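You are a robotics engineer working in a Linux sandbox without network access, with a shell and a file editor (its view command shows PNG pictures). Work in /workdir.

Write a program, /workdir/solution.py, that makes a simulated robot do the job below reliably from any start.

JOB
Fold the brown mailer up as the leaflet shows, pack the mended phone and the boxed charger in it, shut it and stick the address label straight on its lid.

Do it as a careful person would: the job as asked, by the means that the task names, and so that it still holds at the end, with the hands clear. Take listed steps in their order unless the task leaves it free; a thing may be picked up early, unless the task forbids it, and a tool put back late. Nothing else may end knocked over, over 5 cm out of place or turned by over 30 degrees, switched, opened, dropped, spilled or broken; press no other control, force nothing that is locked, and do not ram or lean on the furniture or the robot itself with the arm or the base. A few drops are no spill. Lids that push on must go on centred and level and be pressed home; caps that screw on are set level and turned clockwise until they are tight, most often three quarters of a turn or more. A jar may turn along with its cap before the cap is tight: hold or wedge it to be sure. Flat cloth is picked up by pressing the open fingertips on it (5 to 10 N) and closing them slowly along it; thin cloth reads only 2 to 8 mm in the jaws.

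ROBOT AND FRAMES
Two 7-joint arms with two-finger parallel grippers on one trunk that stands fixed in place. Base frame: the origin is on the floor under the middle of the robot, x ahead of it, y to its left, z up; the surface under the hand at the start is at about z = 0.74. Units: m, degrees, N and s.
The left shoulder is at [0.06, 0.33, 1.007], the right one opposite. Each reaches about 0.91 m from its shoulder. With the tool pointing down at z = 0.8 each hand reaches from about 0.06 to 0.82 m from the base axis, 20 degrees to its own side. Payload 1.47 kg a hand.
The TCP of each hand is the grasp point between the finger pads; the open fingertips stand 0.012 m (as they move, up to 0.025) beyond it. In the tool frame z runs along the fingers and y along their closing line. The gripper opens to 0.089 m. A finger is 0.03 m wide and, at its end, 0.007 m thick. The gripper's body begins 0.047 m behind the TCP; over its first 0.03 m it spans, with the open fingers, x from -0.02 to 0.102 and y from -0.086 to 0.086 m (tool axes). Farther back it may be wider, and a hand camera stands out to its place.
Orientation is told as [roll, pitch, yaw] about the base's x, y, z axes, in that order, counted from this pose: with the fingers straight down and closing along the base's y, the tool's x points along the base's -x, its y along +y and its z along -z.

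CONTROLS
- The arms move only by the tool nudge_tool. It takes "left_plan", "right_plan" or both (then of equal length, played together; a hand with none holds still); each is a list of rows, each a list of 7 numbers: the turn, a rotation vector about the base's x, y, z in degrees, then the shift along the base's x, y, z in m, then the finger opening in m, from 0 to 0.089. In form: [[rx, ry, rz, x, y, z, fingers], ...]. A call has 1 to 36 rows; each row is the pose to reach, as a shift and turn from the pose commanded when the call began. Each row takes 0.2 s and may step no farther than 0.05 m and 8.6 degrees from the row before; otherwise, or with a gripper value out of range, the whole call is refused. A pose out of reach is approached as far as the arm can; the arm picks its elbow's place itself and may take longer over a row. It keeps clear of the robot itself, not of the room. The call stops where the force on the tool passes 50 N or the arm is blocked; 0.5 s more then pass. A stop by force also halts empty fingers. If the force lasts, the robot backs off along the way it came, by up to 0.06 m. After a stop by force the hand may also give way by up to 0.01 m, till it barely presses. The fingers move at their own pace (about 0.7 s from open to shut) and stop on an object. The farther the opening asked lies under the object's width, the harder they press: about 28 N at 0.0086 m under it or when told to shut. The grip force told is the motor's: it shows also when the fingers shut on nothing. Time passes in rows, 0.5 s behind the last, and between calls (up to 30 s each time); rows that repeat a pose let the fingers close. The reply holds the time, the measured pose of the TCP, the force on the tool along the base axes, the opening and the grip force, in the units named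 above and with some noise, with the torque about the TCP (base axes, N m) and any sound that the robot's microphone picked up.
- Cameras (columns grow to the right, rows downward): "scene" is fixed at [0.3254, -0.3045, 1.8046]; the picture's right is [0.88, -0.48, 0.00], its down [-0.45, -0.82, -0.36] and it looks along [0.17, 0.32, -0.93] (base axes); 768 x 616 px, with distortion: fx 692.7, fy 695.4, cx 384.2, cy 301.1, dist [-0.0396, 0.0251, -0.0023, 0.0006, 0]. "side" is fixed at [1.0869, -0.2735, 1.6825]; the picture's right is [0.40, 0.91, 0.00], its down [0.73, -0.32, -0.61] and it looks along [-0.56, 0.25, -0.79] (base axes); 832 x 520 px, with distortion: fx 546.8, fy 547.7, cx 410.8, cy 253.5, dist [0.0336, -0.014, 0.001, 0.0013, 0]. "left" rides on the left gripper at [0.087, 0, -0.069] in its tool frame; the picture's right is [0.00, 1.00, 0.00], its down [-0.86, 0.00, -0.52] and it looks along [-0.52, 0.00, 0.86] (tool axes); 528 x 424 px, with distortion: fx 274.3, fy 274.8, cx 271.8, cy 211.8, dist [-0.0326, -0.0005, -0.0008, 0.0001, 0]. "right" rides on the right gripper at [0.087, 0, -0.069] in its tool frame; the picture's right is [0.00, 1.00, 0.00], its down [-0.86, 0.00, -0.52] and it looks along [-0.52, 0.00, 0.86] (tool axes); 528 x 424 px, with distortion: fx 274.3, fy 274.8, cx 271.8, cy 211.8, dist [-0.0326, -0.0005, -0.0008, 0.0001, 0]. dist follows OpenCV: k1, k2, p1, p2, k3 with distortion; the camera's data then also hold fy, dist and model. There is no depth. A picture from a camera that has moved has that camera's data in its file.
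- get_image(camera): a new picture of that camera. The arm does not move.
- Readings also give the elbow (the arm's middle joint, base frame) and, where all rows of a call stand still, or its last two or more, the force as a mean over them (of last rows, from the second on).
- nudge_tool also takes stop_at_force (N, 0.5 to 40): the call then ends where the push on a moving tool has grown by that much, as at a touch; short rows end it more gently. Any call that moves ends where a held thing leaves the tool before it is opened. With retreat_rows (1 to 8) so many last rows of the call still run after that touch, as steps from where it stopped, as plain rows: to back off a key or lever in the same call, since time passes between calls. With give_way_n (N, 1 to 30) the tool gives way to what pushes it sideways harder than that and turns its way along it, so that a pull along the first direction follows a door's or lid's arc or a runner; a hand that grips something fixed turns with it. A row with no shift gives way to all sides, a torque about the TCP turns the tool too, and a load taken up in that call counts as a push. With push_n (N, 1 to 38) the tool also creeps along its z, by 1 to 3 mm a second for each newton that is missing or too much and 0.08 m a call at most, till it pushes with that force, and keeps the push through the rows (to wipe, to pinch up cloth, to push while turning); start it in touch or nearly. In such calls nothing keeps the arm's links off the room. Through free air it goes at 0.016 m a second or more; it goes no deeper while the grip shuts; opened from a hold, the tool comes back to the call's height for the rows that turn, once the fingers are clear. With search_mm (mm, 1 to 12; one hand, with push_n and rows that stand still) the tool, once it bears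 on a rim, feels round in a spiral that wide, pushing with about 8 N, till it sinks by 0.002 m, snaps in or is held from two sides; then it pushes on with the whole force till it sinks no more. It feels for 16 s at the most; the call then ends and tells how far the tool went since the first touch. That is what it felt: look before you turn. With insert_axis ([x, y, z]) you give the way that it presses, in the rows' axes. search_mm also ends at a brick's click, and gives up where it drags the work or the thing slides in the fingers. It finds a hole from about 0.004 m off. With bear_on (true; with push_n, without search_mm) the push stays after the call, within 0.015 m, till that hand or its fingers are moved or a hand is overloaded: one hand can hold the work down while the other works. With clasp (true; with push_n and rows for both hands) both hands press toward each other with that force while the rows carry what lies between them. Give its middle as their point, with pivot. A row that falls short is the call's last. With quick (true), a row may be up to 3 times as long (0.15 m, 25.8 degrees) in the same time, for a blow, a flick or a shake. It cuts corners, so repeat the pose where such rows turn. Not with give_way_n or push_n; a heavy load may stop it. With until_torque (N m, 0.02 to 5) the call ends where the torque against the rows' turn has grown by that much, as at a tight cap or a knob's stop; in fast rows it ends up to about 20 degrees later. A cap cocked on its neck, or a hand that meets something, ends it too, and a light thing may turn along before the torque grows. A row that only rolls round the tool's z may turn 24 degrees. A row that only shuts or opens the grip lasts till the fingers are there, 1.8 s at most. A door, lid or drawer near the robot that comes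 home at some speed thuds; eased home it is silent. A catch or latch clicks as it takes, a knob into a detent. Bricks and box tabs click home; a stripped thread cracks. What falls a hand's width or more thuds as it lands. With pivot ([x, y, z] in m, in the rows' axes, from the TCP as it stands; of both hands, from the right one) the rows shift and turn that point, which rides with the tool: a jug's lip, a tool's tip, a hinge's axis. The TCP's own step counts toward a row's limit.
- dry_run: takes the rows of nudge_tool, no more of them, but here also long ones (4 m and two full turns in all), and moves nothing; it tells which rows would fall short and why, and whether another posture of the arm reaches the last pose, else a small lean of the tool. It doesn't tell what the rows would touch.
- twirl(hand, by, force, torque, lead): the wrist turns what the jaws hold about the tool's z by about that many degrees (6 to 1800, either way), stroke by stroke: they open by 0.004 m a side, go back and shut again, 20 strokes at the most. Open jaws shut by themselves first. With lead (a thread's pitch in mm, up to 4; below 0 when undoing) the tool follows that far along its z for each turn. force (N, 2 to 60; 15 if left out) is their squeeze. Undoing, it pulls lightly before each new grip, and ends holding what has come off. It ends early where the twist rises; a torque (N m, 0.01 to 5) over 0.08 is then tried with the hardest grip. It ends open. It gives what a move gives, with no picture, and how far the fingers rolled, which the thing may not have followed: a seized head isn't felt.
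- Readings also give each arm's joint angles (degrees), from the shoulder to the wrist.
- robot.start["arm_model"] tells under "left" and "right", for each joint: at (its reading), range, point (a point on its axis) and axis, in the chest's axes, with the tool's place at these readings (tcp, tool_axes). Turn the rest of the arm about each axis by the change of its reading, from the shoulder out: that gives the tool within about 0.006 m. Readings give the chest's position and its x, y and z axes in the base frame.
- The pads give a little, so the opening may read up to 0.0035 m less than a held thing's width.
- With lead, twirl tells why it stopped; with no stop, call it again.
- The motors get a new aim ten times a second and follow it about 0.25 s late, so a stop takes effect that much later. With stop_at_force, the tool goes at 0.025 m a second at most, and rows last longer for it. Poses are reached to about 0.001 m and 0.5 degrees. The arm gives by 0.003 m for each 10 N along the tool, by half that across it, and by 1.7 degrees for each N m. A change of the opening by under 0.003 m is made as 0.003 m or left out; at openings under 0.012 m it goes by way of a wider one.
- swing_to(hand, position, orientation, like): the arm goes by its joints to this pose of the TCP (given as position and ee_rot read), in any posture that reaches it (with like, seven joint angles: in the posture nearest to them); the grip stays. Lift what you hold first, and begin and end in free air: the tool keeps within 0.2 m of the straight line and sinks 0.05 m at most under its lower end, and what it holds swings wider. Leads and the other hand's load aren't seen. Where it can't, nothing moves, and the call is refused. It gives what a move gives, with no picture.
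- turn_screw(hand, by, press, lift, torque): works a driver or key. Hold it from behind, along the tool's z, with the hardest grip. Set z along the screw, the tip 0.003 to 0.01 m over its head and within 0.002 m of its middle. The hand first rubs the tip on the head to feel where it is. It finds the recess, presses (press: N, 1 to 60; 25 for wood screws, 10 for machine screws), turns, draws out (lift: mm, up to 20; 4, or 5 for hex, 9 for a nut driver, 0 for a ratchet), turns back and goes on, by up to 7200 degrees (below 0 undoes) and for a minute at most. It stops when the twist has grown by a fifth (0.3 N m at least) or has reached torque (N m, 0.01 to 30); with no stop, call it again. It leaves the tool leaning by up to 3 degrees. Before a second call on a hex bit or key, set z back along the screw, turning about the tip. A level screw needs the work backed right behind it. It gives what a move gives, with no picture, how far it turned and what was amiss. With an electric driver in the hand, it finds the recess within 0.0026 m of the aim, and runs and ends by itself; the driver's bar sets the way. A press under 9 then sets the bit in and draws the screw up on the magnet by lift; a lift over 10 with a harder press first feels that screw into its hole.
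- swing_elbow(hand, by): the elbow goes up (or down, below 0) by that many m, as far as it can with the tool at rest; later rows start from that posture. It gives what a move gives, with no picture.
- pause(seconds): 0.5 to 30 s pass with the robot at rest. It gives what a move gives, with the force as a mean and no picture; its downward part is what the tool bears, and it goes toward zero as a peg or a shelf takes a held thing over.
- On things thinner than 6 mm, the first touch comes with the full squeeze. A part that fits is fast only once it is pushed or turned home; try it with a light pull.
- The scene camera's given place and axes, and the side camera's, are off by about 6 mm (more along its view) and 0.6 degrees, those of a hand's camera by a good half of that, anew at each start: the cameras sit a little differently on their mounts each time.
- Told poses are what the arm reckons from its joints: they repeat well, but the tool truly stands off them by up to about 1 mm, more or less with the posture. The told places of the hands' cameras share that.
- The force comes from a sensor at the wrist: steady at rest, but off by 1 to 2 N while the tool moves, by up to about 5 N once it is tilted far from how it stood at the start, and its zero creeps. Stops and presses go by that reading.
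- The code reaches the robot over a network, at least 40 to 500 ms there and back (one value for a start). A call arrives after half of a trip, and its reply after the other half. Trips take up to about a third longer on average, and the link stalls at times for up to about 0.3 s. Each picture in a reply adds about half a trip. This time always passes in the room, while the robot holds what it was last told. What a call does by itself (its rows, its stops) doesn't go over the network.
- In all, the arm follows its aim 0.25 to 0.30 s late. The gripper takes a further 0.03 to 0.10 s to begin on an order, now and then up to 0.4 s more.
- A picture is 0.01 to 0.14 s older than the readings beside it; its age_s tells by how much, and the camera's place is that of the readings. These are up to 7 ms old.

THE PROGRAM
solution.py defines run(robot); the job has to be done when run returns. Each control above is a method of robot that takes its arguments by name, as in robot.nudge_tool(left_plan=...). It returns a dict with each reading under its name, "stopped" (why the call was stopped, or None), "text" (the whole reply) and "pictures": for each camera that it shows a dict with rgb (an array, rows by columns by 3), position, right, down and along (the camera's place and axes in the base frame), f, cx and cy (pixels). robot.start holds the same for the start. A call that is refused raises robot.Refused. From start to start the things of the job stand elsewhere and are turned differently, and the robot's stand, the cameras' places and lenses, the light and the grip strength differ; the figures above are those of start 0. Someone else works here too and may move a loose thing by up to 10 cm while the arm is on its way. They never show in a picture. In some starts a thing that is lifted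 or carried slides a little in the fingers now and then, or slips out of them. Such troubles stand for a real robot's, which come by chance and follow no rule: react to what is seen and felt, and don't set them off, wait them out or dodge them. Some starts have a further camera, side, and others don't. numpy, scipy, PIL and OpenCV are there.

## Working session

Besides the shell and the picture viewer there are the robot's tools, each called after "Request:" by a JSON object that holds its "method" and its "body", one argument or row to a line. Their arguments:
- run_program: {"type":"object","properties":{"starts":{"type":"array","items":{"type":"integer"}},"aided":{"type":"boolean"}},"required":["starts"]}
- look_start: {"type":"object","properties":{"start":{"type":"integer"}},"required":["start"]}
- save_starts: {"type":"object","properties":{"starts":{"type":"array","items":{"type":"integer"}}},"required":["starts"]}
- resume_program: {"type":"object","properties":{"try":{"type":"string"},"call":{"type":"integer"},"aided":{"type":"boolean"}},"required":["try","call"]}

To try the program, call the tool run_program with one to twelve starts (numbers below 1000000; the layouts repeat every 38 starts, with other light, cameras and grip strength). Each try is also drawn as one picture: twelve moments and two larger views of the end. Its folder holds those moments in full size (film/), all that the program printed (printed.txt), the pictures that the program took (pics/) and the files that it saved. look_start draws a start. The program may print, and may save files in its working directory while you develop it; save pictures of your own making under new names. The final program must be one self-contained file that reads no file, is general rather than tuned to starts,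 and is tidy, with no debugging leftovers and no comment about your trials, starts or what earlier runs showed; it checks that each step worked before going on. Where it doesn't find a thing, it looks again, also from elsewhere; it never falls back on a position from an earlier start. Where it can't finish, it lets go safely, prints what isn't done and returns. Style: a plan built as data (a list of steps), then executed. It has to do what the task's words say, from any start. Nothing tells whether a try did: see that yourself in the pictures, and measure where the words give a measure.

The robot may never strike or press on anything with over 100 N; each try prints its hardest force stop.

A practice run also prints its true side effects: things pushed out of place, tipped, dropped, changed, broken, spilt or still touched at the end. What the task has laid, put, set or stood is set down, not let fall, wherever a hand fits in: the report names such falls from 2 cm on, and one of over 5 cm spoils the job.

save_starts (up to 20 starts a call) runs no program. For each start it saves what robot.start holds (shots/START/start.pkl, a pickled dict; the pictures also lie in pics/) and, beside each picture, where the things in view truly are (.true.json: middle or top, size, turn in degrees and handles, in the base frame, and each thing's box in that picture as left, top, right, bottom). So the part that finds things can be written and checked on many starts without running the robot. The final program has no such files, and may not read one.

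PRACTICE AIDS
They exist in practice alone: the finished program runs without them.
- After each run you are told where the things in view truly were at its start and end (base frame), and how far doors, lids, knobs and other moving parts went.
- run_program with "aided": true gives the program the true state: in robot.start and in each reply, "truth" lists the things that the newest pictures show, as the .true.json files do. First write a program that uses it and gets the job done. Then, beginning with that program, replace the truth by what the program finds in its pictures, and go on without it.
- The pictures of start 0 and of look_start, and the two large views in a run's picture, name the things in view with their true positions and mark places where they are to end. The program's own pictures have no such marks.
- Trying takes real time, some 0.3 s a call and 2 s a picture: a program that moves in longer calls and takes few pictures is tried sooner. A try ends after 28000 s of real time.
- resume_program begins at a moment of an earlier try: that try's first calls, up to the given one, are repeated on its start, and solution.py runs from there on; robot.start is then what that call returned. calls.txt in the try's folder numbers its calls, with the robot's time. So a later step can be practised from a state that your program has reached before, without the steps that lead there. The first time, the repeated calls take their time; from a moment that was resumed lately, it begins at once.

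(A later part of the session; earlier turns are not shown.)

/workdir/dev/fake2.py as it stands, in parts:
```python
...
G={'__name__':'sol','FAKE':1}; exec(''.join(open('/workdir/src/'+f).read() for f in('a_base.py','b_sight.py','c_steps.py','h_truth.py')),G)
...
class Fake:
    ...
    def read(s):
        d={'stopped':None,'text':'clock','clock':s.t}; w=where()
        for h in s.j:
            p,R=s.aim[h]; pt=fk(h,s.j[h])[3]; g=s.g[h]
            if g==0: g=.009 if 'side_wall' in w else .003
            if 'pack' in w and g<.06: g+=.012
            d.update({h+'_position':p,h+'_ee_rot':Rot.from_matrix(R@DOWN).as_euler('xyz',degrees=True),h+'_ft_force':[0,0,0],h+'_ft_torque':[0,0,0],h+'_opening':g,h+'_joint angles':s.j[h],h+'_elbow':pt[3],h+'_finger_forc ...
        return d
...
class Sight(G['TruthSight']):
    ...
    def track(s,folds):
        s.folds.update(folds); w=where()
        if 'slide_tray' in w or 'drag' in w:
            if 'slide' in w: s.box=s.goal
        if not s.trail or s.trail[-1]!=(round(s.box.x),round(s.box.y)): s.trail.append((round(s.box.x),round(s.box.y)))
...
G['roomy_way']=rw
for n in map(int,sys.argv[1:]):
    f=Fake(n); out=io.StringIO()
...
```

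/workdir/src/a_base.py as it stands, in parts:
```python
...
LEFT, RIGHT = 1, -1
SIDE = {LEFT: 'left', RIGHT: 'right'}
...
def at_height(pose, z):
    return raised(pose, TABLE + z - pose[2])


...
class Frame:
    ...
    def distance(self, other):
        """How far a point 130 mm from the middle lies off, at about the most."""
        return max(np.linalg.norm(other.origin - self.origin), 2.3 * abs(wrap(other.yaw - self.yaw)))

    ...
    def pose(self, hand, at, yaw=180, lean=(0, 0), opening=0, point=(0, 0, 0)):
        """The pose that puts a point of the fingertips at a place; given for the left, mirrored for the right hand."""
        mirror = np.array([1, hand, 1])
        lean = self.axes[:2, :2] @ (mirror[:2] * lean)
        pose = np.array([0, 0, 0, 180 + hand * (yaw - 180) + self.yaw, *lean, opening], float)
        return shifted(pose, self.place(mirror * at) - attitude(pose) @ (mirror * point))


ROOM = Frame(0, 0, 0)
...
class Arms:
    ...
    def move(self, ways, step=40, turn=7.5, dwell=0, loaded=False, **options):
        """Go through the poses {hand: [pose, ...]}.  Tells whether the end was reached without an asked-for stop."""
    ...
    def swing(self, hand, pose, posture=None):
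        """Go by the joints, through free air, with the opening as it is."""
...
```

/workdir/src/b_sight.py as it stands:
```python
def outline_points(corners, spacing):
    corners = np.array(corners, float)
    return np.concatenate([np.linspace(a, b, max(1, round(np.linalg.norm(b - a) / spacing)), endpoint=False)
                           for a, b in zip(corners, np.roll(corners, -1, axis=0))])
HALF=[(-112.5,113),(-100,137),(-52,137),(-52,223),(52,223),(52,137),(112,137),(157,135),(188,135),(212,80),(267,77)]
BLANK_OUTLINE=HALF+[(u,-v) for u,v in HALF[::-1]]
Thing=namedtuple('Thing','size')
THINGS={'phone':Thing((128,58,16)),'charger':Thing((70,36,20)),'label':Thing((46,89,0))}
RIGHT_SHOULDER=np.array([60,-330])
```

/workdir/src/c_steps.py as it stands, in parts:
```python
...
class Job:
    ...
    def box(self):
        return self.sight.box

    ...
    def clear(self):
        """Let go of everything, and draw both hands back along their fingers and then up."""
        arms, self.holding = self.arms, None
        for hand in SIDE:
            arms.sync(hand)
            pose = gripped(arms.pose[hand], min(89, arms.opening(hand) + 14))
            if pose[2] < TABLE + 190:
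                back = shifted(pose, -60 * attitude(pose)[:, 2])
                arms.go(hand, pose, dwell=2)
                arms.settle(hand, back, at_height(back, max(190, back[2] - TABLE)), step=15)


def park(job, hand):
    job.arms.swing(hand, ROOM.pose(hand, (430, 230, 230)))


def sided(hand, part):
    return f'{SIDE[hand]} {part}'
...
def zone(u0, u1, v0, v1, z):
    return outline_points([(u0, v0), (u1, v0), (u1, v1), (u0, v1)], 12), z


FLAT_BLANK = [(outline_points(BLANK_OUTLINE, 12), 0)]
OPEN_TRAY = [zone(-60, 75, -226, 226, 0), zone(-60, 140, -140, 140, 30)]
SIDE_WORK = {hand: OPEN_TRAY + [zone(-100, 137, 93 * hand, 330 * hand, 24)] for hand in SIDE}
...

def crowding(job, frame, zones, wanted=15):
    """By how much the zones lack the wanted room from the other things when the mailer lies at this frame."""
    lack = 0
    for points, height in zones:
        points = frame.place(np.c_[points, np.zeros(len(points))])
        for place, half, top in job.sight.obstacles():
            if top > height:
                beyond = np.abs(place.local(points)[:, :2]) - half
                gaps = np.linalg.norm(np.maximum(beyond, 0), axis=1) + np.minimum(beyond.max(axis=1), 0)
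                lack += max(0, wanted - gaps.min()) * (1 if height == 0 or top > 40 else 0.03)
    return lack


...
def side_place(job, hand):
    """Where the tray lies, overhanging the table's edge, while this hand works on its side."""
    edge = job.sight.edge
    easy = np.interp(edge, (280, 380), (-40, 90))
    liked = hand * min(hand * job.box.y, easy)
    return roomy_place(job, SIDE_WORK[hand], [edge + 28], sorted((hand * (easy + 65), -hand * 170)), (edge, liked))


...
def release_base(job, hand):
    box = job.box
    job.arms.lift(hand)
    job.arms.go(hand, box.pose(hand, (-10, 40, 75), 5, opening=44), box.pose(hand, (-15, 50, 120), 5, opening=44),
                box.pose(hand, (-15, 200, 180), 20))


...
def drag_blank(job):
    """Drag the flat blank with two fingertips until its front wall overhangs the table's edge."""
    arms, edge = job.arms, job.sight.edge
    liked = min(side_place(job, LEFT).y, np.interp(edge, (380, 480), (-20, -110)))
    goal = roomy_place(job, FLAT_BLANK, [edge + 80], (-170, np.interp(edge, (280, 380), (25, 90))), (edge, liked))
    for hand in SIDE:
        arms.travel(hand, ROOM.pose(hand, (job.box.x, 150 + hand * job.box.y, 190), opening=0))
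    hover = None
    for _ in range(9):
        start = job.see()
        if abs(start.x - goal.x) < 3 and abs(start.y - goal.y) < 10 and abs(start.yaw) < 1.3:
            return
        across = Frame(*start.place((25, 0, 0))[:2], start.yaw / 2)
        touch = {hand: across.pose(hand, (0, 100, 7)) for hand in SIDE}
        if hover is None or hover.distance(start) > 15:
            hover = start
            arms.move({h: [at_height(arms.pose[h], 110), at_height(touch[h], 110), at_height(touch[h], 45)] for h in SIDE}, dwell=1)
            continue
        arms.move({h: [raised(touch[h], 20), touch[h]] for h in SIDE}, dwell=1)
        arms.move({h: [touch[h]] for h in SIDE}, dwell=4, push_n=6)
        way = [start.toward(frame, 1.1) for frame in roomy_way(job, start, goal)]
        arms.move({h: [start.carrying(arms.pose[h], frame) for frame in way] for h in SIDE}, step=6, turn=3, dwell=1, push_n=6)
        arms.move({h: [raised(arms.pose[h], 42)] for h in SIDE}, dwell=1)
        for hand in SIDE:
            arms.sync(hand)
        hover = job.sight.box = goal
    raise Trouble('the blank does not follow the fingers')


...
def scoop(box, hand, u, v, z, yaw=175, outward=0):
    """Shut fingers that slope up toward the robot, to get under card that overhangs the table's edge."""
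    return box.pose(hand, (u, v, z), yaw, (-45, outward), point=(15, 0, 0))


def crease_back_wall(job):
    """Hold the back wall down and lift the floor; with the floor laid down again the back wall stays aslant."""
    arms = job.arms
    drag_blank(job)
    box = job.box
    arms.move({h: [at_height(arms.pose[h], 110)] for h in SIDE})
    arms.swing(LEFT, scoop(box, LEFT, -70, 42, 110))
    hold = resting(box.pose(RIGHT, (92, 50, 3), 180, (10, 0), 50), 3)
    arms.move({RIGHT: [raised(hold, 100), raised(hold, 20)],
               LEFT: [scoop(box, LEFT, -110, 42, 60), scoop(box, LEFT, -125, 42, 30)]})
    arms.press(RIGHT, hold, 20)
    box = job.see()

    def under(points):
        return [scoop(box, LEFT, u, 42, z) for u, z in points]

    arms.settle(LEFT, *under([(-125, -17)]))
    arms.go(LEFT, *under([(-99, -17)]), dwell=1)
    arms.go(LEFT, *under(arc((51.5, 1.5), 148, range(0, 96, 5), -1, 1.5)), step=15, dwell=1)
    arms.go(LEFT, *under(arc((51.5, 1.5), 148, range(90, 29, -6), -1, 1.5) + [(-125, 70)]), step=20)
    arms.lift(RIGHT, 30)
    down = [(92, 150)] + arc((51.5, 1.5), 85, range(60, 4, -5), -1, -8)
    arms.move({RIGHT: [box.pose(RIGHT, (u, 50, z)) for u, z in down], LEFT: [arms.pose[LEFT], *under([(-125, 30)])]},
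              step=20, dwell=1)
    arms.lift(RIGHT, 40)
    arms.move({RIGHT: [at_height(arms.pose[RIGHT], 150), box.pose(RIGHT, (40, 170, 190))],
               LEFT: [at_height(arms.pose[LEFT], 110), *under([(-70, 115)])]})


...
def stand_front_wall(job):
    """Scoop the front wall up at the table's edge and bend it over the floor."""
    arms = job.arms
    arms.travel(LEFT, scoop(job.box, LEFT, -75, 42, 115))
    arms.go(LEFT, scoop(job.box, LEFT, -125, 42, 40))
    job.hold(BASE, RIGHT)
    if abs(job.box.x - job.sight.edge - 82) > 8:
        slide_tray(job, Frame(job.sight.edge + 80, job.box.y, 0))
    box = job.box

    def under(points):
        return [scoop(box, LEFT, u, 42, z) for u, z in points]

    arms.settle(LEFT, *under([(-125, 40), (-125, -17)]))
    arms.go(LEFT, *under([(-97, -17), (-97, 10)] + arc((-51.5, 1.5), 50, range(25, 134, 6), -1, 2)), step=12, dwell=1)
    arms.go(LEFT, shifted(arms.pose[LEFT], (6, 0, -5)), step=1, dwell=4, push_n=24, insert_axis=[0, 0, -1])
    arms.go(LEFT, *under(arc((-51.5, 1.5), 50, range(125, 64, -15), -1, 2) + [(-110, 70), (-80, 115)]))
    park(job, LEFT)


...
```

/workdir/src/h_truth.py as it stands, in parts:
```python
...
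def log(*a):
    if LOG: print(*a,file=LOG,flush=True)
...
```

```bash
cd /workdir; python3 - <<'E'
s=open('src/c_steps.py').read()
def rep(a,b,n=1):
    global s
    assert s.count(a)>=1,a
    s=s.replace(a,b)
rep("easy = np.interp(edge, (280, 380), (-40, 90))","easy = np.interp(edge, (280, 480), (-40, 50))")
rep("hand * (easy + 65)","hand * (easy + 30)")
rep("OPEN_TRAY = [zone(-60, 75, -226, 226, 0),","OPEN_TRAY = [zone(-52, 52, -224, 224, 0),")
rep("zones, wanted=15)","zones, wanted=12)")
rep("""[(-110, 70), (-80, 115)]))
    park(job, LEFT)""","""[(-110, 70), (-95, 100)]),
            scoop(box, LEFT, -75, 100, 125))
    park(job, LEFT)""")
rep("""    job.arms.swing(hand, ROOM.pose(hand, (430, 230, 230)))


def sided""","""    box = job.box
    job.arms.swing(hand, ROOM.pose(hand, (max(box.x - 30, 350), min(hand * box.y + 230, 250), 200)))


def sided""")
rep("""    for hand in SIDE:
        park(job, hand)
""","""    for hand in SIDE:
        arms.swing(hand, ROOM.pose(hand, (430, 230, 230)))
""")
rep("""    arms.move({h: [at_height(arms.pose[h], 110)] for h in SIDE})
    arms.swing(LEFT, scoop""","""    arms.move({h: [at_height(arms.pose[h], 70), box.pose(h, (20, 135, 130))] for h in SIDE})
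    arms.swing(LEFT, scoop""")
rep("(-170, np.interp(edge, (280, 380), (25, 90)))","(-170, 40)")
open('src/c_steps.py','w').write(s)
s=open('dev/fake2.py').read()
s=s.replace("if 'slide' in w: s.box=s.goal","if 'slide' in w and s.box.distance(s.goal)<10: s.box=s.goal")
s=s[:s.index("for n in map")]+'''ALL={}; V='-v' in sys.argv
for n in [int(x) for x in sys.argv[1:] if x!='-v']:
    f=Fake(n); out=io.StringIO()
    with contextlib.redirect_stdout(out): G['run'](f)
    bad=[l for l in out.getvalue().split('\\n') if l and not l.endswith(': done')][:1]
    if V or bad: print('== layout',n,'edge',f.sight.edge,'time %.0f'%f.t,f.sight.trail,bad)
    for (w,k),(v,m) in f.seen.items():
        if k=='J4' and v<175 or k=='other' and v<-30: continue
        ALL.setdefault((w,k),[]).append('%d:%.0f'%(n,v)+(' '+m if V else ''))
for k,v in sorted(ALL.items()): print(*k,' '.join(v))
'''
open('dev/fake2.py','w').write(s)
E
(python3 dev/fake2.py $(seq 0 18) > /tmp/f1 2>&1 &  python3 dev/fake2.py $(seq 19 37) > /tmp/f2 2>&1; wait); cut -c1-170 /tmp/f1 /tmp/f2
```

```text
== layout 9 edge 280 time 552 [(434, 51), (360, -40), (308, -40), (308, 23), (308, 40), (500, -25)] ['stick the label on: the label cannot be reached']
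crease_back_wall:600/drag_blank:541 drag brush 1:7 11:10 15:3
fold_ear:690 hit26 17:-2
fold_ear:691 hit26 17:-3
stand_back_wall:645 reach 17:7
stand_front_wall:672 wall 18:464
stand_front_wall:674/park:365 wall 18:464
stick_label:957 wall 17:450 18:440
stick_label:958 wall 17:450 18:440
stick_label:959 wall 17:442 18:436
stick_label:960 wall 17:443 18:436
stick_label:961 wall 17:450 18:440
stick_label:962 other 16:-26
stick_label:962 wall 17:450 18:440
stick_label:972 other 16:-8 18:-12
stick_label:973 other 16:-16 18:-12
stick_label:974 other 16:-18 18:-19
stick_label:975 other 16:-18 18:-21
stick_label:976 other 16:-22
stick_label:977 other 16:-17 18:-19
== layout 21 edge 280 time 550 [(427, 20), (360, -30), (308, -45), (308, 18), (308, 40), (500, -25)] ['stick the label on: the label cannot be reached']
fold_ear:690 hit76 34:25
fold_ear:691 hit76 34:25
fold_ear:693 hit76 34:-0
roll_side:744 hit76 34:15
roll_side:744 wall 19:431
roll_side:745 hit76 34:27
stick_label:972 other 24:-12 28:-12 30:-13 33:-12 34:-12
stick_label:973 other 24:-12 28:-12 30:-14 33:-12 34:-12
stick_label:974 other 24:-19 28:-19 30:-17 33:-19 34:-19
stick_label:975 other 24:-21 28:-21 30:-17 33:-21 34:-21
stick_label:977 other 24:-19 28:-19 30:-17 33:-19 34:-19
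```

```bash
cd /workdir; sed -i 's/(-170, 40), (edge, liked))/(-170, np.interp(edge, (280, 380), (-10, 40))), (edge, liked))/' src/c_steps.py; src/mk h_truth.py
```

```text
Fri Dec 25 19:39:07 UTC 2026
```

Request:
{"method": "run_program", "body": {
  "starts": [22,0,1,12],
  "aided": true
}}

```text
start 22: the program ran to its end; ended at 361 s after 334 calls; force stops 0; side effects: none; picture: runs/083_start22/film.png
truly, at the start (base frame, m): brown mailer middle [0.462, -0.033, 0.741], turned -138.0 degrees; mended phone middle [0.575, -0.401, 0.754], turned 117.0 degrees; brown mailer inside top [0.465, -0.036, 0.743], turned -138.0 degrees; boxed charger middle [0.68, -0.348, 0.756], turned 117.0 degrees; address label middle [0.5, 0.268, 0.815], turned -83.0 degrees; brown mailer front wall middle [0.408, 0.028, 0.741], turned to 0.0 degrees (shut 90.0, open 0.0); brown mailer left front ear middle [0.493, 0.102, 0.741], turned to -0.0 degrees (shut 90.0, open 0.0); brown mailer right front ear middle [0.325, -0.047, 0.741], turned to -0.0 degrees (shut 90.0, open 0.0); brown mailer right lid wing middle [0.492, -0.223, 0.741], turned to 0.0 degrees (shut 90.0, open 0.0); yellow job board middle [0.625, -0.376, 0.743], turned 117.0 degrees; brown mailer left outer wall middle [0.555, 0.05, 0.741], turned to -0.0 degrees (shut 90.0, open 0.0); brown mailer right outer wall middle [0.37, -0.115, 0.741], turned to -0.0 degrees (shut 90.0, open 0.0); brown mailer left wall top middle [0.58, 0.072, 0.741], turned to -0.0 degrees (shut 90.0, open 0.0); brown mailer right back ear middle [0.432, -0.168, 0.741], turned to 0.0 degrees (shut 90.0, open 0.0); brown mailer back wall middle [0.517, -0.094, 0.741], turned to -0.0 degrees (shut 90.0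, open 0.0); brown mailer right wall top middle [0.344, -0.138, 0.741], turned to -0.0 degrees (shut 90.0, open 0.0)
truly, at the end (base frame, m): brown mailer middle [0.315, 0.042, 0.741], turned -86.0 degrees; mended phone middle [0.575, -0.401, 0.754], turned 117.0 degrees; brown mailer inside top [0.319, 0.043, 0.743], turned -86.0 degrees; boxed charger middle [0.68, -0.348, 0.756], turned 117.0 degrees; address label middle [0.5, 0.268, 0.815], turned -83.0 degrees; brown mailer left lid wing middle [0.396, 0.152, 0.846], turned to 0.0 degrees (shut 90.0, open 0.0); brown mailer tuck flap middle [0.43, 0.05, 0.918], turned to -0.0 degrees (shut 90.0, open 0.0); brown mailer lid middle [0.404, 0.048, 0.846], turned to -0.6 degrees (shut 90.0, open 0.0); brown mailer left front ear middle [0.264, 0.14, 0.776], turned to 59.8 degrees (shut 90.0, open 0.0); brown mailer left back ear middle [0.349, 0.14, 0.776], turned to 77.3 degrees (shut 90.0, open 0.0); brown mailer right front ear middle [0.28, -0.055, 0.777], turned to 78.5 degrees (shut 90.0, open 0.0); brown mailer left outer wall middle [0.307, 0.165, 0.747], turned to 10.3 degrees (shut 90.0, open 0.0); brown mailer left wall top middle [0.304, 0.199, 0.753], turned to 0.1 degrees (shut 90.0, open 0.0); brown mailer left inner wall middle [0.302, 0.231, 0.759], turned to -0.0 degrees (shut 90.0, open 0.0); brown mailer front wall middle [0.252, 0.038, 0.769], turned to 66.9 degrees (shut 90.0, open 0.0); brown mailer back wall middle [0.377, 0.047, 0.77], turned to 70.8 degrees (shut 90.0, open 0.0)
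truly, parts that move: brown mailer front wall turns from 90 (shut) to 0 (open) degrees: 0 at the start, -0.1 to 138.5 on the way, 66.9 at the end; brown mailer left front ear turns from 90 (shut) to 0 (open) degrees: -0 at the start, -7.3 to 150.5 on the way, 59.8 at the end; brown mailer right front ear turns from 90 (shut) to 0 (open) degrees: -0 at the start, -7.3 to 151.5 on the way, 78.5 at the end; brown mailer right lid wing turns from 90 (shut) to 0 (open) degrees: 0 at the start, 0 to 1.2 on the way, 1.1 at the end; brown mailer left outer wall turns from 90 (shut) to 0 (open) degrees: -0 at the start, -0 to 82.4 on the way, 10.3 at the end; brown mailer right outer wall turns from 90 (shut) to 0 (open) degrees: -0 at the start, -0 to 4.2 on the way, 0.2 at the end; brown mailer left wall top turns from 90 (shut) to 0 (open) degrees: -0 at the start, -0 to 0.2 on the way, 0.1 at the end; brown mailer right back ear turns from 90 (shut) to 0 (open) degrees: 0 at the start, -30.8 to 150.9 on the way, 77.9 at the end
find the things: done
crease the back wall: done
stand the back wall up: done
stand the front wall up: done
fold the left front ear in: done
fold the left back ear in: done
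raise the left side: done
fold the right front ear in: done
fold the right back ear in: done
raise the right side: not folded far enough: right outer wall
raise the right side: not folded far enough: right outer wall
raise the right side: not folded far enough: right outer wall
Not done: raise the right side; roll the right wall down and lock it; roll the left wall down and lock it; set the box back from the edge; fold the left wing; fold the right wing; fold the tuck flap; pack the phone; pack the charger; shut the lid; stick the label on

start 0: the program ran to its end; ended at 245 s after 243 calls; force stops 0; side effects: none; picture: runs/083_start0/film.png
truly, at the start (base frame, m): brown mailer middle [0.498, 0.043, 0.741], turned -123.0 degrees; mended phone middle [0.64, -0.377, 0.754], turned -178.0 degrees; brown mailer inside top [0.501, 0.041, 0.743], turned -123.0 degrees; boxed charger middle [0.636, -0.26, 0.756], turned -178.0 degrees; address label middle [0.502, 0.331, 0.815], turned -96.0 degrees; brown mailer left front ear middle [0.492, 0.181, 0.741], turned to -0.0 degrees (shut 90.0, open 0.0); brown mailer right inner wall middle [0.394, -0.117, 0.741], turned to -0.0 degrees (shut 90.0, open 0.0); brown mailer front wall middle [0.429, 0.088, 0.741], turned to 0.0 degrees (shut 90.0, open 0.0); brown mailer right wall top middle [0.412, -0.089, 0.741], turned to -0.0 degrees (shut 90.0, open 0.0); brown mailer right back ear middle [0.504, -0.095, 0.741], turned to 0.0 degrees (shut 90.0, open 0.0); brown mailer right outer wall middle [0.43, -0.061, 0.741], turned to -0.0 degrees (shut 90.0, open 0.0); brown mailer left outer wall middle [0.565, 0.147, 0.741], turned to -0.0 degrees (shut 90.0, open 0.0); label feeder middle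 [0.562, 0.324, 0.777], turned -96.0 degrees; brown mailer left wall top middle [0.584, 0.175, 0.741], turned to -0.0 degrees (shut 90.0, open 0.0); brown mailer right lid wing middle [0.577, -0.133, 0.741], turned to 0.0 degrees (shut 90.0, open 0.0); brown mailer left inner wall middle [0.602, 0.203, 0.741], turned to -0.0 degrees (shut 90.0, open 0.0)
truly, at the end (base frame, m): brown mailer middle [0.41, -0.074, 0.741], turned -87.0 degrees; mended phone middle [0.642, -0.381, 0.754], turned -178.0 degrees; brown mailer inside top [0.414, -0.073, 0.743], turned -87.0 degrees; boxed charger middle [0.637, -0.264, 0.756], turned -178.0 degrees; address label middle [0.502, 0.331, 0.815], turned -96.0 degrees; brown mailer right outer wall middle [0.417, -0.197, 0.742], turned to 0.0 degrees (shut 90.0, open 0.0); brown mailer left outer wall middle [0.403, 0.05, 0.742], turned to 0.0 degrees (shut 90.0, open 0.0); brown mailer left back ear middle [0.484, 0.043, 0.742], turned to 0.1 degrees (shut 90.0, open 0.0); brown mailer right wall top middle [0.418, -0.231, 0.742], turned to 0.3 degrees (shut 90.0, open 0.0); brown mailer right back ear middle [0.496, -0.182, 0.742], turned to 0.0 degrees (shut 90.0, open 0.0); brown mailer left wall top middle [0.401, 0.084, 0.742], turned to 0.0 degrees (shut 90.0, open 0.0); brown mailer right inner wall middle [0.42, -0.264, 0.742], turned to -0.0 degrees (shut 90.0, open 0.0); brown mailer right front ear middle [0.336, -0.19, 0.742], turned to 0.0 degrees (shut 90.0, open 0.0); brown mailer left inner wall middle [0.4, 0.117, 0.742], turned to -0.0 degrees (shut 90.0, open 0.0); brown mailer back wall middle [0.492, -0.069, 0.742], turned to 0.0 degrees (shut 90.0, open 0.0); brown mailer left front ear middle [0.323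, 0.034, 0.742], turned to 0.0 degrees (shut 90.0, open 0.0)
truly, parts that move: brown mailer left front ear turns from 90 (shut) to 0 (open) degrees: -0 at the start, -0 to 0.1 on the way, 0 at the end; brown mailer right inner wall turns from 90 (shut) to 0 (open) degrees: -0 at the start, -0 to -0 on the way, -0 at the end; brown mailer front wall turns from 90 (shut) to 0 (open) degrees: 0 at the start, 0 to 0.1 on the way, 0.1 at the end; brown mailer right wall top turns from 90 (shut) to 0 (open) degrees: -0 at the start, -0 to 0.3 on the way, 0.3 at the end; brown mailer right back ear turns from 90 (shut) to 0 (open) degrees: 0 at the start, 0 to 0 on the way, 0 at the end; brown mailer right outer wall turns from 90 (shut) to 0 (open) degrees: -0 at the start, -0 to -0 on the way, 0 at the end; brown mailer left outer wall turns from 90 (shut) to 0 (open) degrees: -0 at the start, -0 to -0 on the way, 0 at the end; brown mailer left wall top turns from 90 (shut) to 0 (open) degrees: -0 at the start, -0 to -0 on the way, 0 at the end
find the things: done
crease the back wall: the blank does not follow the fingers
crease the back wall: the blank does not follow the fingers
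crease the back wall: the blank does not follow the fingers
Not done: crease the back wall; stand the back wall up; stand the front wall up; fold the left front ear in; fold the left back ear in; raise the left side; fold the right front ear in; fold the right back ear in; raise the right side; roll the right wall down and lock it; roll the left wall down and lock it; set the box back from the edge; fold the left wing; fold the right wing; fold the tuck flap; pack the phone; pack the charger; shut the lid; stick the label on

start 1: the program ran to its end; ended at 480 s after 379 calls; force stops 0; side effects: none; picture: runs/083_start1/film.png
truly, at the start (base frame, m): brown mailer middle [0.581, -0.116, 0.741], turned -41.0 degrees; mended phone middle [0.507, -0.493, 0.754], turned 163.0 degrees; brown mailer inside top [0.584, -0.113, 0.743], turned -41.0 degrees; boxed charger middle [0.541, -0.381, 0.756], turned 163.0 degrees; address label middle [0.616, 0.173, 0.815], turned -61.0 degrees; brown mailer left wall top middle [0.463, -0.012, 0.741], turned to -0.0 degrees (shut 90.0, open 0.0); brown mailer left outer wall middle [0.488, -0.034, 0.741], turned to -0.0 degrees (shut 90.0, open 0.0); brown mailer left inner wall middle [0.438, 0.01, 0.741], turned to -0.0 degrees (shut 90.0, open 0.0); brown mailer left back ear middle [0.55, 0.019, 0.741], turned to 0.0 degrees (shut 90.0, open 0.0); brown mailer left front ear middle [0.444, -0.102, 0.741], turned to -0.0 degrees (shut 90.0, open 0.0); brown mailer left lid wing middle [0.611, 0.074, 0.741], turned to 0.0 degrees (shut 90.0, open 0.0); brown mailer back wall middle [0.636, -0.055, 0.741], turned to -0.0 degrees (shut 90.0, open 0.0); brown mailer front wall middle [0.527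, -0.178, 0.741], turned to 0.0 degrees (shut 90.0, open 0.0); brown mailer lid middle [0.689, 0.005, 0.741], turned to -0.0 degrees (shut 90.0, open 0.0); label feeder middle [0.669, 0.203, 0.777], turned -61.0 degrees; brown mailer tuck flap middle [0.74, 0.063, 0.741], turned to -0.0 degrees (shut 90.0, open 0.0)
truly, at the end (base frame, m): brown mailer middle [0.415, 0.003, 0.741], turned -85.0 degrees; mended phone middle [0.507, -0.493, 0.754], turned 163.0 degrees; brown mailer inside top [0.419, 0.003, 0.743], turned -85.0 degrees; boxed charger middle [0.541, -0.381, 0.756], turned 163.0 degrees; address label middle [0.616, 0.173, 0.815], turned -61.0 degrees; brown mailer tuck flap middle [0.496, 0.01, 0.927], turned to 0.0 degrees (shut 90.0, open 0.0); brown mailer right lid wing middle [0.492, -0.095, 0.851], turned to 1.3 degrees (shut 90.0, open 0.0); brown mailer lid middle [0.484, 0.008, 0.851], turned to -0.7 degrees (shut 90.0, open 0.0); brown mailer left lid wing middle [0.475, 0.112, 0.851], turned to -1.3 degrees (shut 90.0, open 0.0); brown mailer right front ear middle [0.386, -0.096, 0.775], turned to 74.4 degrees (shut 90.0, open 0.0); brown mailer right back ear middle [0.457, -0.089, 0.774], turned to 78.2 degrees (shut 90.0, open 0.0); brown mailer front wall middle [0.356, -0.002, 0.771], turned to 74.6 degrees (shut 90.0, open 0.0); brown mailer back wall middle [0.471, 0.007, 0.772], turned to 81.5 degrees (shut 90.0, open 0.0); brown mailer left inner wall middle [0.399, 0.191, 0.76], turned to -0.0 degrees (shut 90.0, open 0.0); brown mailer right outer wall middle [0.426, -0.121, 0.742], turned to 0.3 degrees (shut 90.0, open 0.0); brown mailer left front ear middle [0.368, 0.097, 0.775], turned to 67.7 degrees (shut 90.0, open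 0.0)
truly, parts that move: brown mailer left wall top turns from 90 (shut) to 0 (open) degrees: -0 at the start, -0 to 0.1 on the way, 0 at the end; brown mailer left outer wall turns from 90 (shut) to 0 (open) degrees: -0 at the start, -0 to 78.6 on the way, 1.8 at the end; brown mailer left inner wall turns from 90 (shut) to 0 (open) degrees: -0 at the start, -0 to -0 on the way, -0 at the end; brown mailer left back ear turns from 90 (shut) to 0 (open) degrees: 0 at the start, -30.2 to 150.8 on the way, 77.9 at the end; brown mailer left front ear turns from 90 (shut) to 0 (open) degrees: -0 at the start, -9.9 to 163.8 on the way, 67.7 at the end; brown mailer left lid wing turns from 90 (shut) to 0 (open) degrees: 0 at the start, -1.8 to 0.1 on the way, -1.3 at the end; brown mailer back wall turns from 90 (shut) to 0 (open) degrees: -0 at the start, -0.1 to 147.8 on the way, 81.5 at the end; brown mailer front wall turns from 90 (shut) to 0 (open) degrees: 0 at the start, -0.1 to 139.7 on the way, 74.6 at the end
find the things: done
crease the back wall: done
stand the back wall up: done
stand the front wall up: done
fold the left front ear in: done
fold the left back ear in: done
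raise the left side: done
fold the right front ear in: done
fold the right back ear in: done
raise the right side: done
roll the right wall down and lock it: done
roll the left wall down and lock it: the side wall is not between the fingers
roll the left wall down and lock it: the side wall is not between the fingers
roll the left wall down and lock it: the side wall is not between the fingers
Not done: roll the left wall down and lock it; set the box back from the edge; fold the left wing; fold the right wing; fold the tuck flap; pack the phone; pack the charger; shut the lid; stick the label on

start 12: the program ran to its end; ended at 470 s after 336 calls; force stops 0; side effects: none; picture: runs/083_start12/film.png
truly, at the start (base frame, m): brown mailer middle [0.586, -0.029, 0.741], turned -86.0 degrees; mended phone middle [0.789, -0.461, 0.754], turned -146.0 degrees; brown mailer inside top [0.59, -0.029, 0.743], turned -86.0 degrees; boxed charger middle [0.723, -0.364, 0.756], turned -146.0 degrees; address label middle [0.74, 0.292, 0.815], turned -113.0 degrees; brown mailer left front ear middle [0.498, 0.077, 0.741], turned to -0.0 degrees (shut 90.0, open 0.0); brown mailer front wall middle [0.505, -0.035, 0.741], turned to 0.0 degrees (shut 90.0, open 0.0); brown mailer left wall top middle [0.575, 0.128, 0.741], turned to -0.0 degrees (shut 90.0, open 0.0); brown mailer left outer wall middle [0.577, 0.094, 0.741], turned to -0.0 degrees (shut 90.0, open 0.0); brown mailer left inner wall middle [0.572, 0.161, 0.741], turned to -0.0 degrees (shut 90.0, open 0.0); brown mailer left back ear middle [0.658, 0.089, 0.741], turned to 0.0 degrees (shut 90.0, open 0.0); brown mailer right front ear middle [0.514, -0.148, 0.741], turned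 to -0.0 degrees (shut 90.0, open 0.0)
truly, at the end (base frame, m): brown mailer middle [0.518, -0.056, 0.741], turned -81.0 degrees; mended phone middle [0.789, -0.461, 0.754], turned -146.0 degrees; brown mailer inside top [0.522, -0.055, 0.743], turned -81.0 degrees; boxed charger middle [0.723, -0.364, 0.756], turned -146.0 degrees; address label middle [0.74, 0.292, 0.815], turned -113.0 degrees; brown mailer tuck flap middle [0.642, -0.037, 0.913], turned to -0.0 degrees (shut 90.0, open 0.0); brown mailer right lid wing middle [0.624, -0.145, 0.845], turned to 0.9 degrees (shut 90.0, open 0.0); brown mailer lid middle [0.608, -0.042, 0.845], turned to -8.7 degrees (shut 90.0, open 0.0); brown mailer left lid wing middle [0.593, 0.061, 0.844], turned to -1.4 degrees (shut 90.0, open 0.0); brown mailer right front ear middle [0.495, -0.151, 0.775], turned to 88.6 degrees (shut 90.0, open 0.0); brown mailer right back ear middle [0.57, -0.143, 0.776], turned to 80.0 degrees (shut 90.0, open 0.0); brown mailer left inner wall middle [0.489, 0.131, 0.76], turned to -0.0 degrees (shut 90.0, open 0.0); brown mailer left front ear middle [0.467, 0.034, 0.775], turned to 73.2 degrees (shut 90.0, open 0.0); brown mailer left wall top middle [0.494, 0.099, 0.754], turned to 0.0 degrees (shut 90.0, open 0.0); brown mailer left back ear middle [0.542, 0.044, 0.776], turned to 77.5 degrees (shut 90.0, open 0.0); brown mailer front wall middle [0.46, -0.065, 0.771], turned to 77.0 degrees (shut 90.0, open 0.0)
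truly, parts that move: brown mailer left front ear turns from 90 (shut) to 0 (open) degrees: -0 at the start, -13.3 to 165.1 on the way, 73.2 at the end; brown mailer front wall turns from 90 (shut) to 0 (open) degrees: 0 at the start, -0.2 to 141.3 on the way, 77 at the end; brown mailer left wall top turns from 90 (shut) to 0 (open) degrees: -0 at the start, -0 to -0 on the way, 0 at the end; brown mailer left outer wall turns from 90 (shut) to 0 (open) degrees: -0 at the start, -0 to 80.1 on the way, 7.8 at the end; brown mailer left inner wall turns from 90 (shut) to 0 (open) degrees: -0 at the start, -0 to -0 on the way, -0 at the end; brown mailer left back ear turns from 90 (shut) to 0 (open) degrees: 0 at the start, -29.7 to 149.7 on the way, 77.5 at the end; brown mailer right front ear turns from 90 (shut) to 0 (open) degrees: -0 at the start, -13.3 to 172 on the way, 88.6 at the end; brown mailer left lid wing turns from 90 (shut) to 0 (open) degrees: 0 at the start, -1.5 to 0.1 on the way, -1.4 at the end
find the things: done
crease the back wall: done
stand the back wall up: done
stand the front wall up: done
fold the left front ear in: done
fold the left back ear in: done
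raise the left side: done
fold the right front ear in: done
fold the right back ear in: done
raise the right side: done
roll the right wall down and lock it: done
roll the left wall down and lock it: the side wall is not between the fingers
roll the left wall down and lock it: the side wall is not between the fingers
roll the left wall down and lock it: the side wall is not between the fingers
Not done: roll the left wall down and lock it; set the box back from the edge; fold the left wing; fold the right wing; fold the tuck flap; pack the phone; pack the charger; shut the lid; stick the label on
```

```bash
cd /workdir; sed -n 1,32p runs/083_start0/log.txt | cut -c1-190; echo; sed -n '5,200p' runs/083_start22/log.txt | cut -c1-200 | sed 's/\[[a-z_/]*\/\([a-z_]*\)\]/[\1]/' | head -64
```

```text
== find the things
  0     8s survey [survey/survey] 498.0 43.0 -33.2 t0   | l -160 120 230 F0.0 0.1 0.1 o88.7 | r 92 -266 230 F0.3 -0.1 0.0 o88.7
  1    12s survey [survey/survey] 498.0 43.0 -33.2 t0   | l -43 142 220 F0.0 0.4 -0.3 o88.7 | r 143 -142 220 F0.2 -0.3 0.2 o88.7
  2    16s survey [survey/survey] 498.0 42.9 -33.0 t0   | l 38 147 190 F-0.1 0.1 -0.1 o88.7 | r 180 -71 190 F0.2 0.3 -0.4 o88.7
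  3    20s survey [survey/survey] 498.0 43.0 -33.2 t0   | l -82 93 190 F0.5 -0.2 0.0 o88.7 | r 82 -159 189 F0.4 -0.1 -0.1 o88.7
  4    24s track [] 498.0 43.0 -33.2 t0   | l -60 132 189 F0.2 0.0 -0.1 o88.7 | r 126 -153 190 F0.2 0.0 -0.1 o88.7
== crease the back wall
  5    27s track [crease_back_wall/drag_blank] 498.0 43.0 -33.2 t0   | l -82 126 190 F0.3 0.3 0.0 o0.0 | r 82 -125 190 F0.2 0.1 -0.4 o0.0
  6    30s track [crease_back_wall/drag_blank] 498.0 43.0 -33.2 t0   | l -3 96 45 F0.2 0.2 0.0 o0.0 | r 53 -96 45 F0.2 -0.1 0.0 o0.0
  7    44s track [crease_back_wall/drag_blank] 417.8 -48.0 -3.6 t0   | l -17 83 43 F0.4 0.1 -0.2 o0.0 | r 50 -105 44 F0.1 0.3 -0.3 o0.0
  8    47s track [crease_back_wall/drag_blank] 417.9 -47.9 -3.7 t0   | l 22 101 45 F0.4 0.1 0.2 o0.0 | r 27 -100 44 F0.4 0.0 -0.2 o0.0
  9    54s track [crease_back_wall/drag_blank] 408.4 -70.1 2.7 t0   | l 21 98 43 F0.2 0.2 -0.1 o0.0 | r 28 -102 43 F0.1 0.0 -0.3 o0.0
 10    61s track [crease_back_wall/drag_blank] 408.4 -70.4 2.7 t0   | l 28 99 43 F0.3 0.1 -0.3 o0.0 | r 22 -101 42 F0.2 0.0 -0.1 o0.0
 11    69s track [crease_back_wall/drag_blank] 408.6 -70.4 2.7 t0   | l 28 99 43 F0.1 -0.1 -0.2 o0.0 | r 21 -100 42 F0.2 0.3 -0.3 o0.0
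 12    76s track [crease_back_wall/drag_blank] 408.6 -70.9 2.8 t0   | l 27 99 43 F0.4 0.2 -0.3 o0.0 | r 23 -100 42 F0.4 0.3 -0.1 o0.0
 13    83s track [crease_back_wall/drag_blank] 408.9 -71.0 2.4 t0   | l 28 100 42 F0.4 -0.1 -0.1 o0.0 | r 22 -101 42 F0.1 -0.1 -0.4 o0.0
   AMISS the blank does not follow the fingers
== crease the back wall
 14   102s track [crease_back_wall/drag_blank] 409.3 -71.0 2.8 t0   | l 0 150 190 F0.3 0.1 0.1 o0.0 | r 0 -150 191 F0.7 0.4 0.1 o0.0
 15   104s track [crease_back_wall/drag_blank] 409.4 -71.1 2.7 t0   | l 27 100 45 F0.6 0.1 0.0 o0.0 | r 23 -100 45 F0.3 0.1 0.1 o0.0
 16   112s track [crease_back_wall/drag_blank] 409.4 -71.4 2.7 t0   | l 28 100 42 F0.2 0.2 0.0 o0.0 | r 22 -100 42 F0.5 0.0 -0.1 o0.0
 17   119s track [crease_back_wall/drag_blank] 409.4 -71.6 2.8 t0   | l 28 100 42 F0.3 -0.2 -0.2 o0.0 | r 22 -101 42 F0.1 0.2 0.0 o0.0
 18   126s track [crease_back_wall/drag_blank] 409.4 -71.9 2.8 t0   | l 27 100 42 F0.5 0.2 -0.1 o0.0 | r 21 -101 42 F0.2 -0.2 0.2 o0.0
 19   134s track [crease_back_wall/drag_blank] 410.1 -71.9 3.1 t0   | l 28 100 43 F0.4 0.2 -0.1 o0.0 | r 22 -100 42 F0.3 0.2 0.3 o0.0
 20   141s track [crease_back_wall/drag_blank] 410.1 -71.9 3.1 t0   | l 28 99 42 F0.1 0.0 -0.6 o0.0 | r 21 -100 42 F-0.1 0.5 0.0 o0.0
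 21   149s track [crease_back_wall/drag_blank] 409.9 -72.2 3.0 t0   | l 28 99 43 F0.3 0.3 -0.2 o0.0 | r 22 -100 42 F0.3 0.2 -0.1 o0.0
 22   156s track [crease_back_wall/drag_blank] 409.9 -72.4 3.0 t0   | l 28 100 42 F0.3 0.0 -0.3 o0.0 | r 21 -100 42 F-0.1 0.5 0.1 o0.0
   AMISS the blank does not follow the fingers
== crease the back wall
 23   175s track [crease_back_wall/drag_blank] 410.0 -72.7 3.1 t0   | l 0 150 189 F0.4 0.1 -0.3 o0.0 | r -1 -150 190 F-0.2 0.4 0.4 o0.0
 24   178s track [crease_back_wall/drag_blank] 409.9 -72.7 3.1 t0   | l 27 100 44 F0.0 0.1 -0.2 o0.0 | r 22 -99 45 F0.3 0.6 0.6 o0.0
 25   185s track [crease_back_wall/drag_blank] 409.9 -72.7 3.1 t0   | l 28 100 42 F0.1 0.0 -0.1 o0.0 | r 21 -100 42 F0.2 0.8 0.8 o0.0

  3    18s survey [survey] 462.2 -32.6 -48.2 t0   | l -102 56 190 F0.2 0.1 -0.1 o88.8 | r 122 -145 190 F0.3 -0.5 0.0 o88.8
  4    22s track [] 462.2 -32.6 -48.0 t0   | l -90 98 190 F-0.1 0.2 -0.2 o88.8 | r 163 -128 190 F0.0 -0.4 -0.1 o88.8
== crease the back wall
  5    25s track [drag_blank] 462.2 -32.6 -48.2 t0   | l -111 100 190 F0.1 0.2 -0.1 o0.0 | r 112 -100 190 F0.0 -0.5 0.2 o0.0
  6    28s track [drag_blank] 462.2 -32.6 -48.2 t0   | l -16 92 44 F0.0 0.5 0.1 o0.0 | r 66 -92 45 F0.1 -0.3 -0.1 o0.0
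  7    41s track [drag_blank] 389.2 -26.6 -16.2 t0   | l -33 89 44 F0.3 0.1 -0.1 o0.0 | r 62 -87 43 F0.1 -0.5 0.1 o0.0
  8    44s track [drag_blank] 389.1 -26.7 -16.2 t0   | l 12 99 45 F0.1 0.2 0.1 o0.0 | r 40 -99 45 F-0.3 -0.3 0.2 o0.0
  9    52s track [drag_blank] 370.6 -36.2 -5.2 t0   | l 5 97 44 F0.0 0.1 0.0 o0.0 | r 39 -99 43 F0.1 -0.4 -0.1 o0.0
 10    59s track [drag_blank] 365.4 -38.4 -2.8 t0   | l 18 100 42 F0.0 0.6 0.1 o0.0 | r 29 -100 43 F0.2 -0.5 -0.2 o0.0
 11    66s track [drag_blank] 363.4 -38.9 -1.5 t0   | l 21 100 41 F0.0 0.2 0.0 o0.0 | r 27 -100 43 F-0.1 0.0 -0.2 o0.0
 12    73s track [drag_blank] 362.6 -39.0 -0.9 t0   | l 23 100 41 F0.0 0.2 -0.1 o0.0 | r 26 -100 42 F0.2 -0.2 0.1 o0.0
 13    82s track [crease_back_wall] 363.7 -38.4 -1.0 t0   | l -136 44 20 F-0.2 0.5 0.1 o0.0 | r 94 -48 5 F-7.2 -4.1 22.4 o52.5
   note[move]: ['stopped in row 3 (right hand): the held thing left the tool; the commanded pose is now the measured one']
 14   103s track [] 364.7 -36.1 -2.0 t0 B=34  | l -80 43 105 F0.1 0.6 0.1 o0.0 | r 40 -171 190 F0.0 -0.3 0.2 o0.0
== stand the back wall up
 15   116s track [stand_back_wall] 365.2 -37.0 -1.9 t0 B=34  | l -30 -21 9 F-3.4 7.9 22.8 o0.0 | r 150 -104 200 F0.2 -0.5 0.0 o0.0
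 16   139s track [] 364.7 -38.1 -2.0 t0 B=80 lbe=-12  | l -70 21 129 F-0.3 0.8 -0.4 o0.0 | r -6 -213 186 F0.0 -0.2 0.2 o0.0
== stand the front wall up
 17   152s track [take_base] 364.7 -38.1 -2.0 t0 B=80 rbe=-12  | l -136 43 29 F-0.2 0.3 0.1 o0.0 | r -10 -200 201 F0.5 -0.4 0.2 o0.0
 18   158s track [take_base] 365.3 -37.7 -2.0 t0 B=78 lbe=-12 rbe=-12  | l -136 43 29 F-0.3 0.3 0.0 o0.0 | r 16 -49 2 F-5.5 -3.2 19.3 o45.1
 19   174s track [] 369.4 -36.2 -3.4 t0 F=75 B=78 lbe=-12 rbe=-12  | l -24 230 200 F0.0 -0.3 -0.2 o0.0 | r 18 -48 3 F-1.6 -2.0 20.5 o45.1
== fold the left front ear in
 20   180s track [slide_tray] 319.5 -32.0 -5.0 t0 F=75 B=75 lbe=-12 rbe=-12  | l 41 232 200 F0.1 -0.2 0.0 o0.0 | r 9 -50 3 F3.0 -1.0 7.3 o44.0
 21   183s track [slide_tray] 311.6 -35.2 -2.0 t0 F=75 B=75 lbe=-12 rbe=-12  | l 42 232 200 F0.1 -0.3 0.0 o0.0 | r 3 -58 3 F3.6 1.3 8.7 o44.0
 22   185s track [slide_tray] 308.7 -38.2 -1.0 t0 F=75 B=75 lbe=-12 rbe=-12  | l 42 232 200 F0.0 -0.1 0.0 o0.0 | r 1 -62 3 F1.1 2.7 8.9 o44.5
 23   187s track [slide_tray] 308.7 -38.2 -1.0 t0 F=75 B=75 lbe=-12 rbe=-12  | l 37 231 200 F0.1 -0.2 0.1 o0.0 | r 2 -64 3 F-1.1 1.4 14.2 o44.8
 24   200s track [] 308.6 -38.6 -0.8 t0 F=68 B=75 lfe=78 lbe=-12 rbe=-12  | l -14 160 68 F0.6 -0.2 0.3 o0.0 | r 2 -64 2 F0.7 1.0 14.2 o44.5
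== fold the left back ear in
 25   209s track [] 308.6 -38.6 -0.8 t0 F=70 B=70 lfe=78 lbe=78 rbe=-12  | l 11 159 68 F0.8 -0.1 0.5 o0.0 | r 1 -63 2 F-0.6 0.1 15.1 o44.8
== raise the left side
   note[move]: ["left hand out of reach, approached as far as the arm can: row 6 (row 6: the arm would meet the robot's body; short by 0.004 m and 0.0 degrees)"]
   note[move]: ["left hand out of reach, approached as far as the arm can: row 1 (row 1: the arm would meet the robot's body; short by 0.003 m and 0.0 degrees)"]
 26   226s track [] 309.2 -40.9 -1.0 t0 F=70 B=70 lfe=78 rbe=-12  | l -70 145 140 F0.0 0.2 0.2 o0.0 | r 2 -65 2 F2.0 -1.3 14.3 o44.8
== fold the right front ear in
   note[move]: ['stopped in row 3 (right hand): the held thing left the tool; the commanded pose is now the measured one']
 27   235s track [take_base] 308.3 -41.0 -1.5 t0 lfe=78 rbe=-12 lo=38  | l -10 200 200 F0.1 -0.3 0.1 o0.0 | r -15 -200 180 F0.4 -0.2 0.2 o0.0
 28   241s track [take_base] 308.6 -41.6 -1.6 t0 F=70 B=70 lfe=78 lbe=77 lo=38  | l 0 35 3 F-4.3 4.5 19.4 o46.1 | r -13 -199 179 F0.3 -0.5 0.4 o0.0
   note[move]: ['stopped in row 3 (left hand): the held thing left the tool; the commanded pose is now the measured one']
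 29   249s track [slide_tray] 312.0 -13.5 -3.0 t0 F=70 B=70 lfe=58 lbe=77 lo=23  | l 1 40 3 F-1.2 -2.2 10.3 o44.8 | r -16 -262 179 F0.4 -0.7 0.3 o0.0
 30   253s track [slide_tray] 308.5 25.7 0.0 t0 F=69 B=70 lfe=42 lbe=77  | l -7 81 3 F0.1 -2.4 10.6 o44.8 | r -17 -280 179 F0.3 -0.8 0.3 o0.0
 31   255s track [slide_tray] 307.5 37.7 0.0 t0 F=69 B=70 lfe=39 lbe=77  | l -7 97 3 F0.8 -3.1 8.3 o44.8 | r -17 -280 179 F0.3 -0.8 0.3 o0.0
 32   258s track [slide_tray] 307.5 37.7 0.0 t0 F=69 B=70 lfe=39 lbe=77  | l -7 99 2 F-1.0 -1.5 13.9 o44.8 | r -17 -278 179 F0.4 -0.7 0.4 o0.0
 33   268s track [] 307.9 37.6 0.6 t0 F=68 lfe=40 rfe=79 lbe=77 rbe=-12  | l -7 99 2 F-0.2 -1.1 13.9 o44.8 | r -15 -159 69 F0.4 -0.3 0.4 o0.0
== fold the right back ear in
 34   277s track [] 307.7 38.0 0.3 t0 lfe=40 rfe=79 lbe=77 rbe=78  | l -6 99 2 F0.1 -1.2 13.6 o44.8 | r 11 -159 69 F0.6 -0.2 0.1 o0.0
== raise the right side
   note[move]: ["right hand out of reach, approached as far as the arm can: row 6 (row 6: the arm would meet the robot's body; short by 0.006 m and 0.0 degrees)"]
   note[move]: ["right hand out of reach, approached as far as the arm can: row 1 (row 1: the arm would meet the robot's body; short by 0.004 m and 0.0 degrees)"]
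 35   295s track [] 313.4 40.0 3.4 t0 F=67 B=71 lfe=45 rfe=79 lbe=77  | l -5 100 2 F3.0 2.4 14.3 o45.6 | r -71 -145 140 F0.2 -0.6 0.1 o0.0
   AMISS not folded far enough: right outer wall
== raise the right side
 36   299s track [slide_tray] 312.0 40.0 3.6 t0 F=67 B=71 lfe=49 rfe=79 lbe=77  | l -7 98 2 F2.5 0.1 8.9 o44.8 | r -71 -147 140 F0.3 -0.6 0.2 o0.0
 37   301s track [slide_tray] 311.4 39.8 3.2 t0 F=67 B=71 lfe=60 rfe=79 lbe=77  | l -6 99 2 F-0.4 -1.4 8.1 o44.5 | r -71 -147 140 F0.2 -0.7 0.2 o0.0
 38   303s track [slide_tray] 311.4 39.8 2.8 t0 F=67 B=71 lfe=60 rfe=79 lbe=77  | l -4 99 2 F-2.8 -1.2 9.0 o44.8 | r -71 -147 140 F0.2 -0.5 0.1 o0.0
 39   305s track [slide_tray] 311.2 40.0 2.4 t0 F=67 B=71 lfe=60 rfe=79 lbe=77  | l -2 100 2 F-1.9 -1.0 8.7 o44.5 | r -71 -147 140 F0.2 -0.5 0.2 o0.0
 40   307s track [slide_tray] 311.2 40.0 2.4 t0 F=67 B=71 lfe=60 rfe=79 lbe=77  | l -1 100 2 F-2.1 -0.4 10.6 o44.8 | r -71 -147 140 F0.1 -0.7 0.2 o0.0
 41   310s track [slide_tray] 311.2 40.0 2.4 t0 F=67 B=71 lfe=60 rfe=79 lbe=77  | l -0 100 2 F-3.2 0.5 14.0 o45.1 | r -80 -144 140 F0.2 -0.6 0.2 o0.0
 42   322s track [] 315.2 40.2 3.7 t0 F=67 B=71 lfe=60 rfe=78 lbe=77  | l 2 101 2 F0.4 3.4 14.4 o45.6 | r -72 -144 140 F0.3 -0.7 0.0 o0.0
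   AMISS not folded far enough: right outer wall
== raise the right side
 43   326s track [slide_tray] 315.0 40.2 3.7 t0 F=67 B=71 lfe=60 rfe=78 lbe=77  | l -0 101 2 F1.0 0.6 8.2 o44.8 | r -62 -147 140 F0.5 -0.5 0.2 o0.0
 44   328s track [slide_tray] 314.8 40.2 3.7 t0 F=67 B=71 lfe=60 rfe=78 lbe=77  | l -1 100 2 F-0.3 0.1 9.9 o44.8 | r -62 -147 140 F0.6 -0.5 0.2 o0.0
 45   331s track [slide_tray] 313.8 40.0 3.1 t0 F=67 B=71 lfe=60 rfe=78 lbe=77  | l -0 100 2 F0.8 -1.0 9.3 o44.8 | r -62 -147 140 F0.4 -0.5 0.2 o0.0
 46   333s track [slide_tray] 312.2 40.4 2.5 t0 F=67 B=71 lfe=60 rfe=78 lbe=77  | l -1 100 2 F2.5 -1.2 7.0 o44.5 | r -62 -147 140 F0.4 -0.6 0.0 o0.0
```

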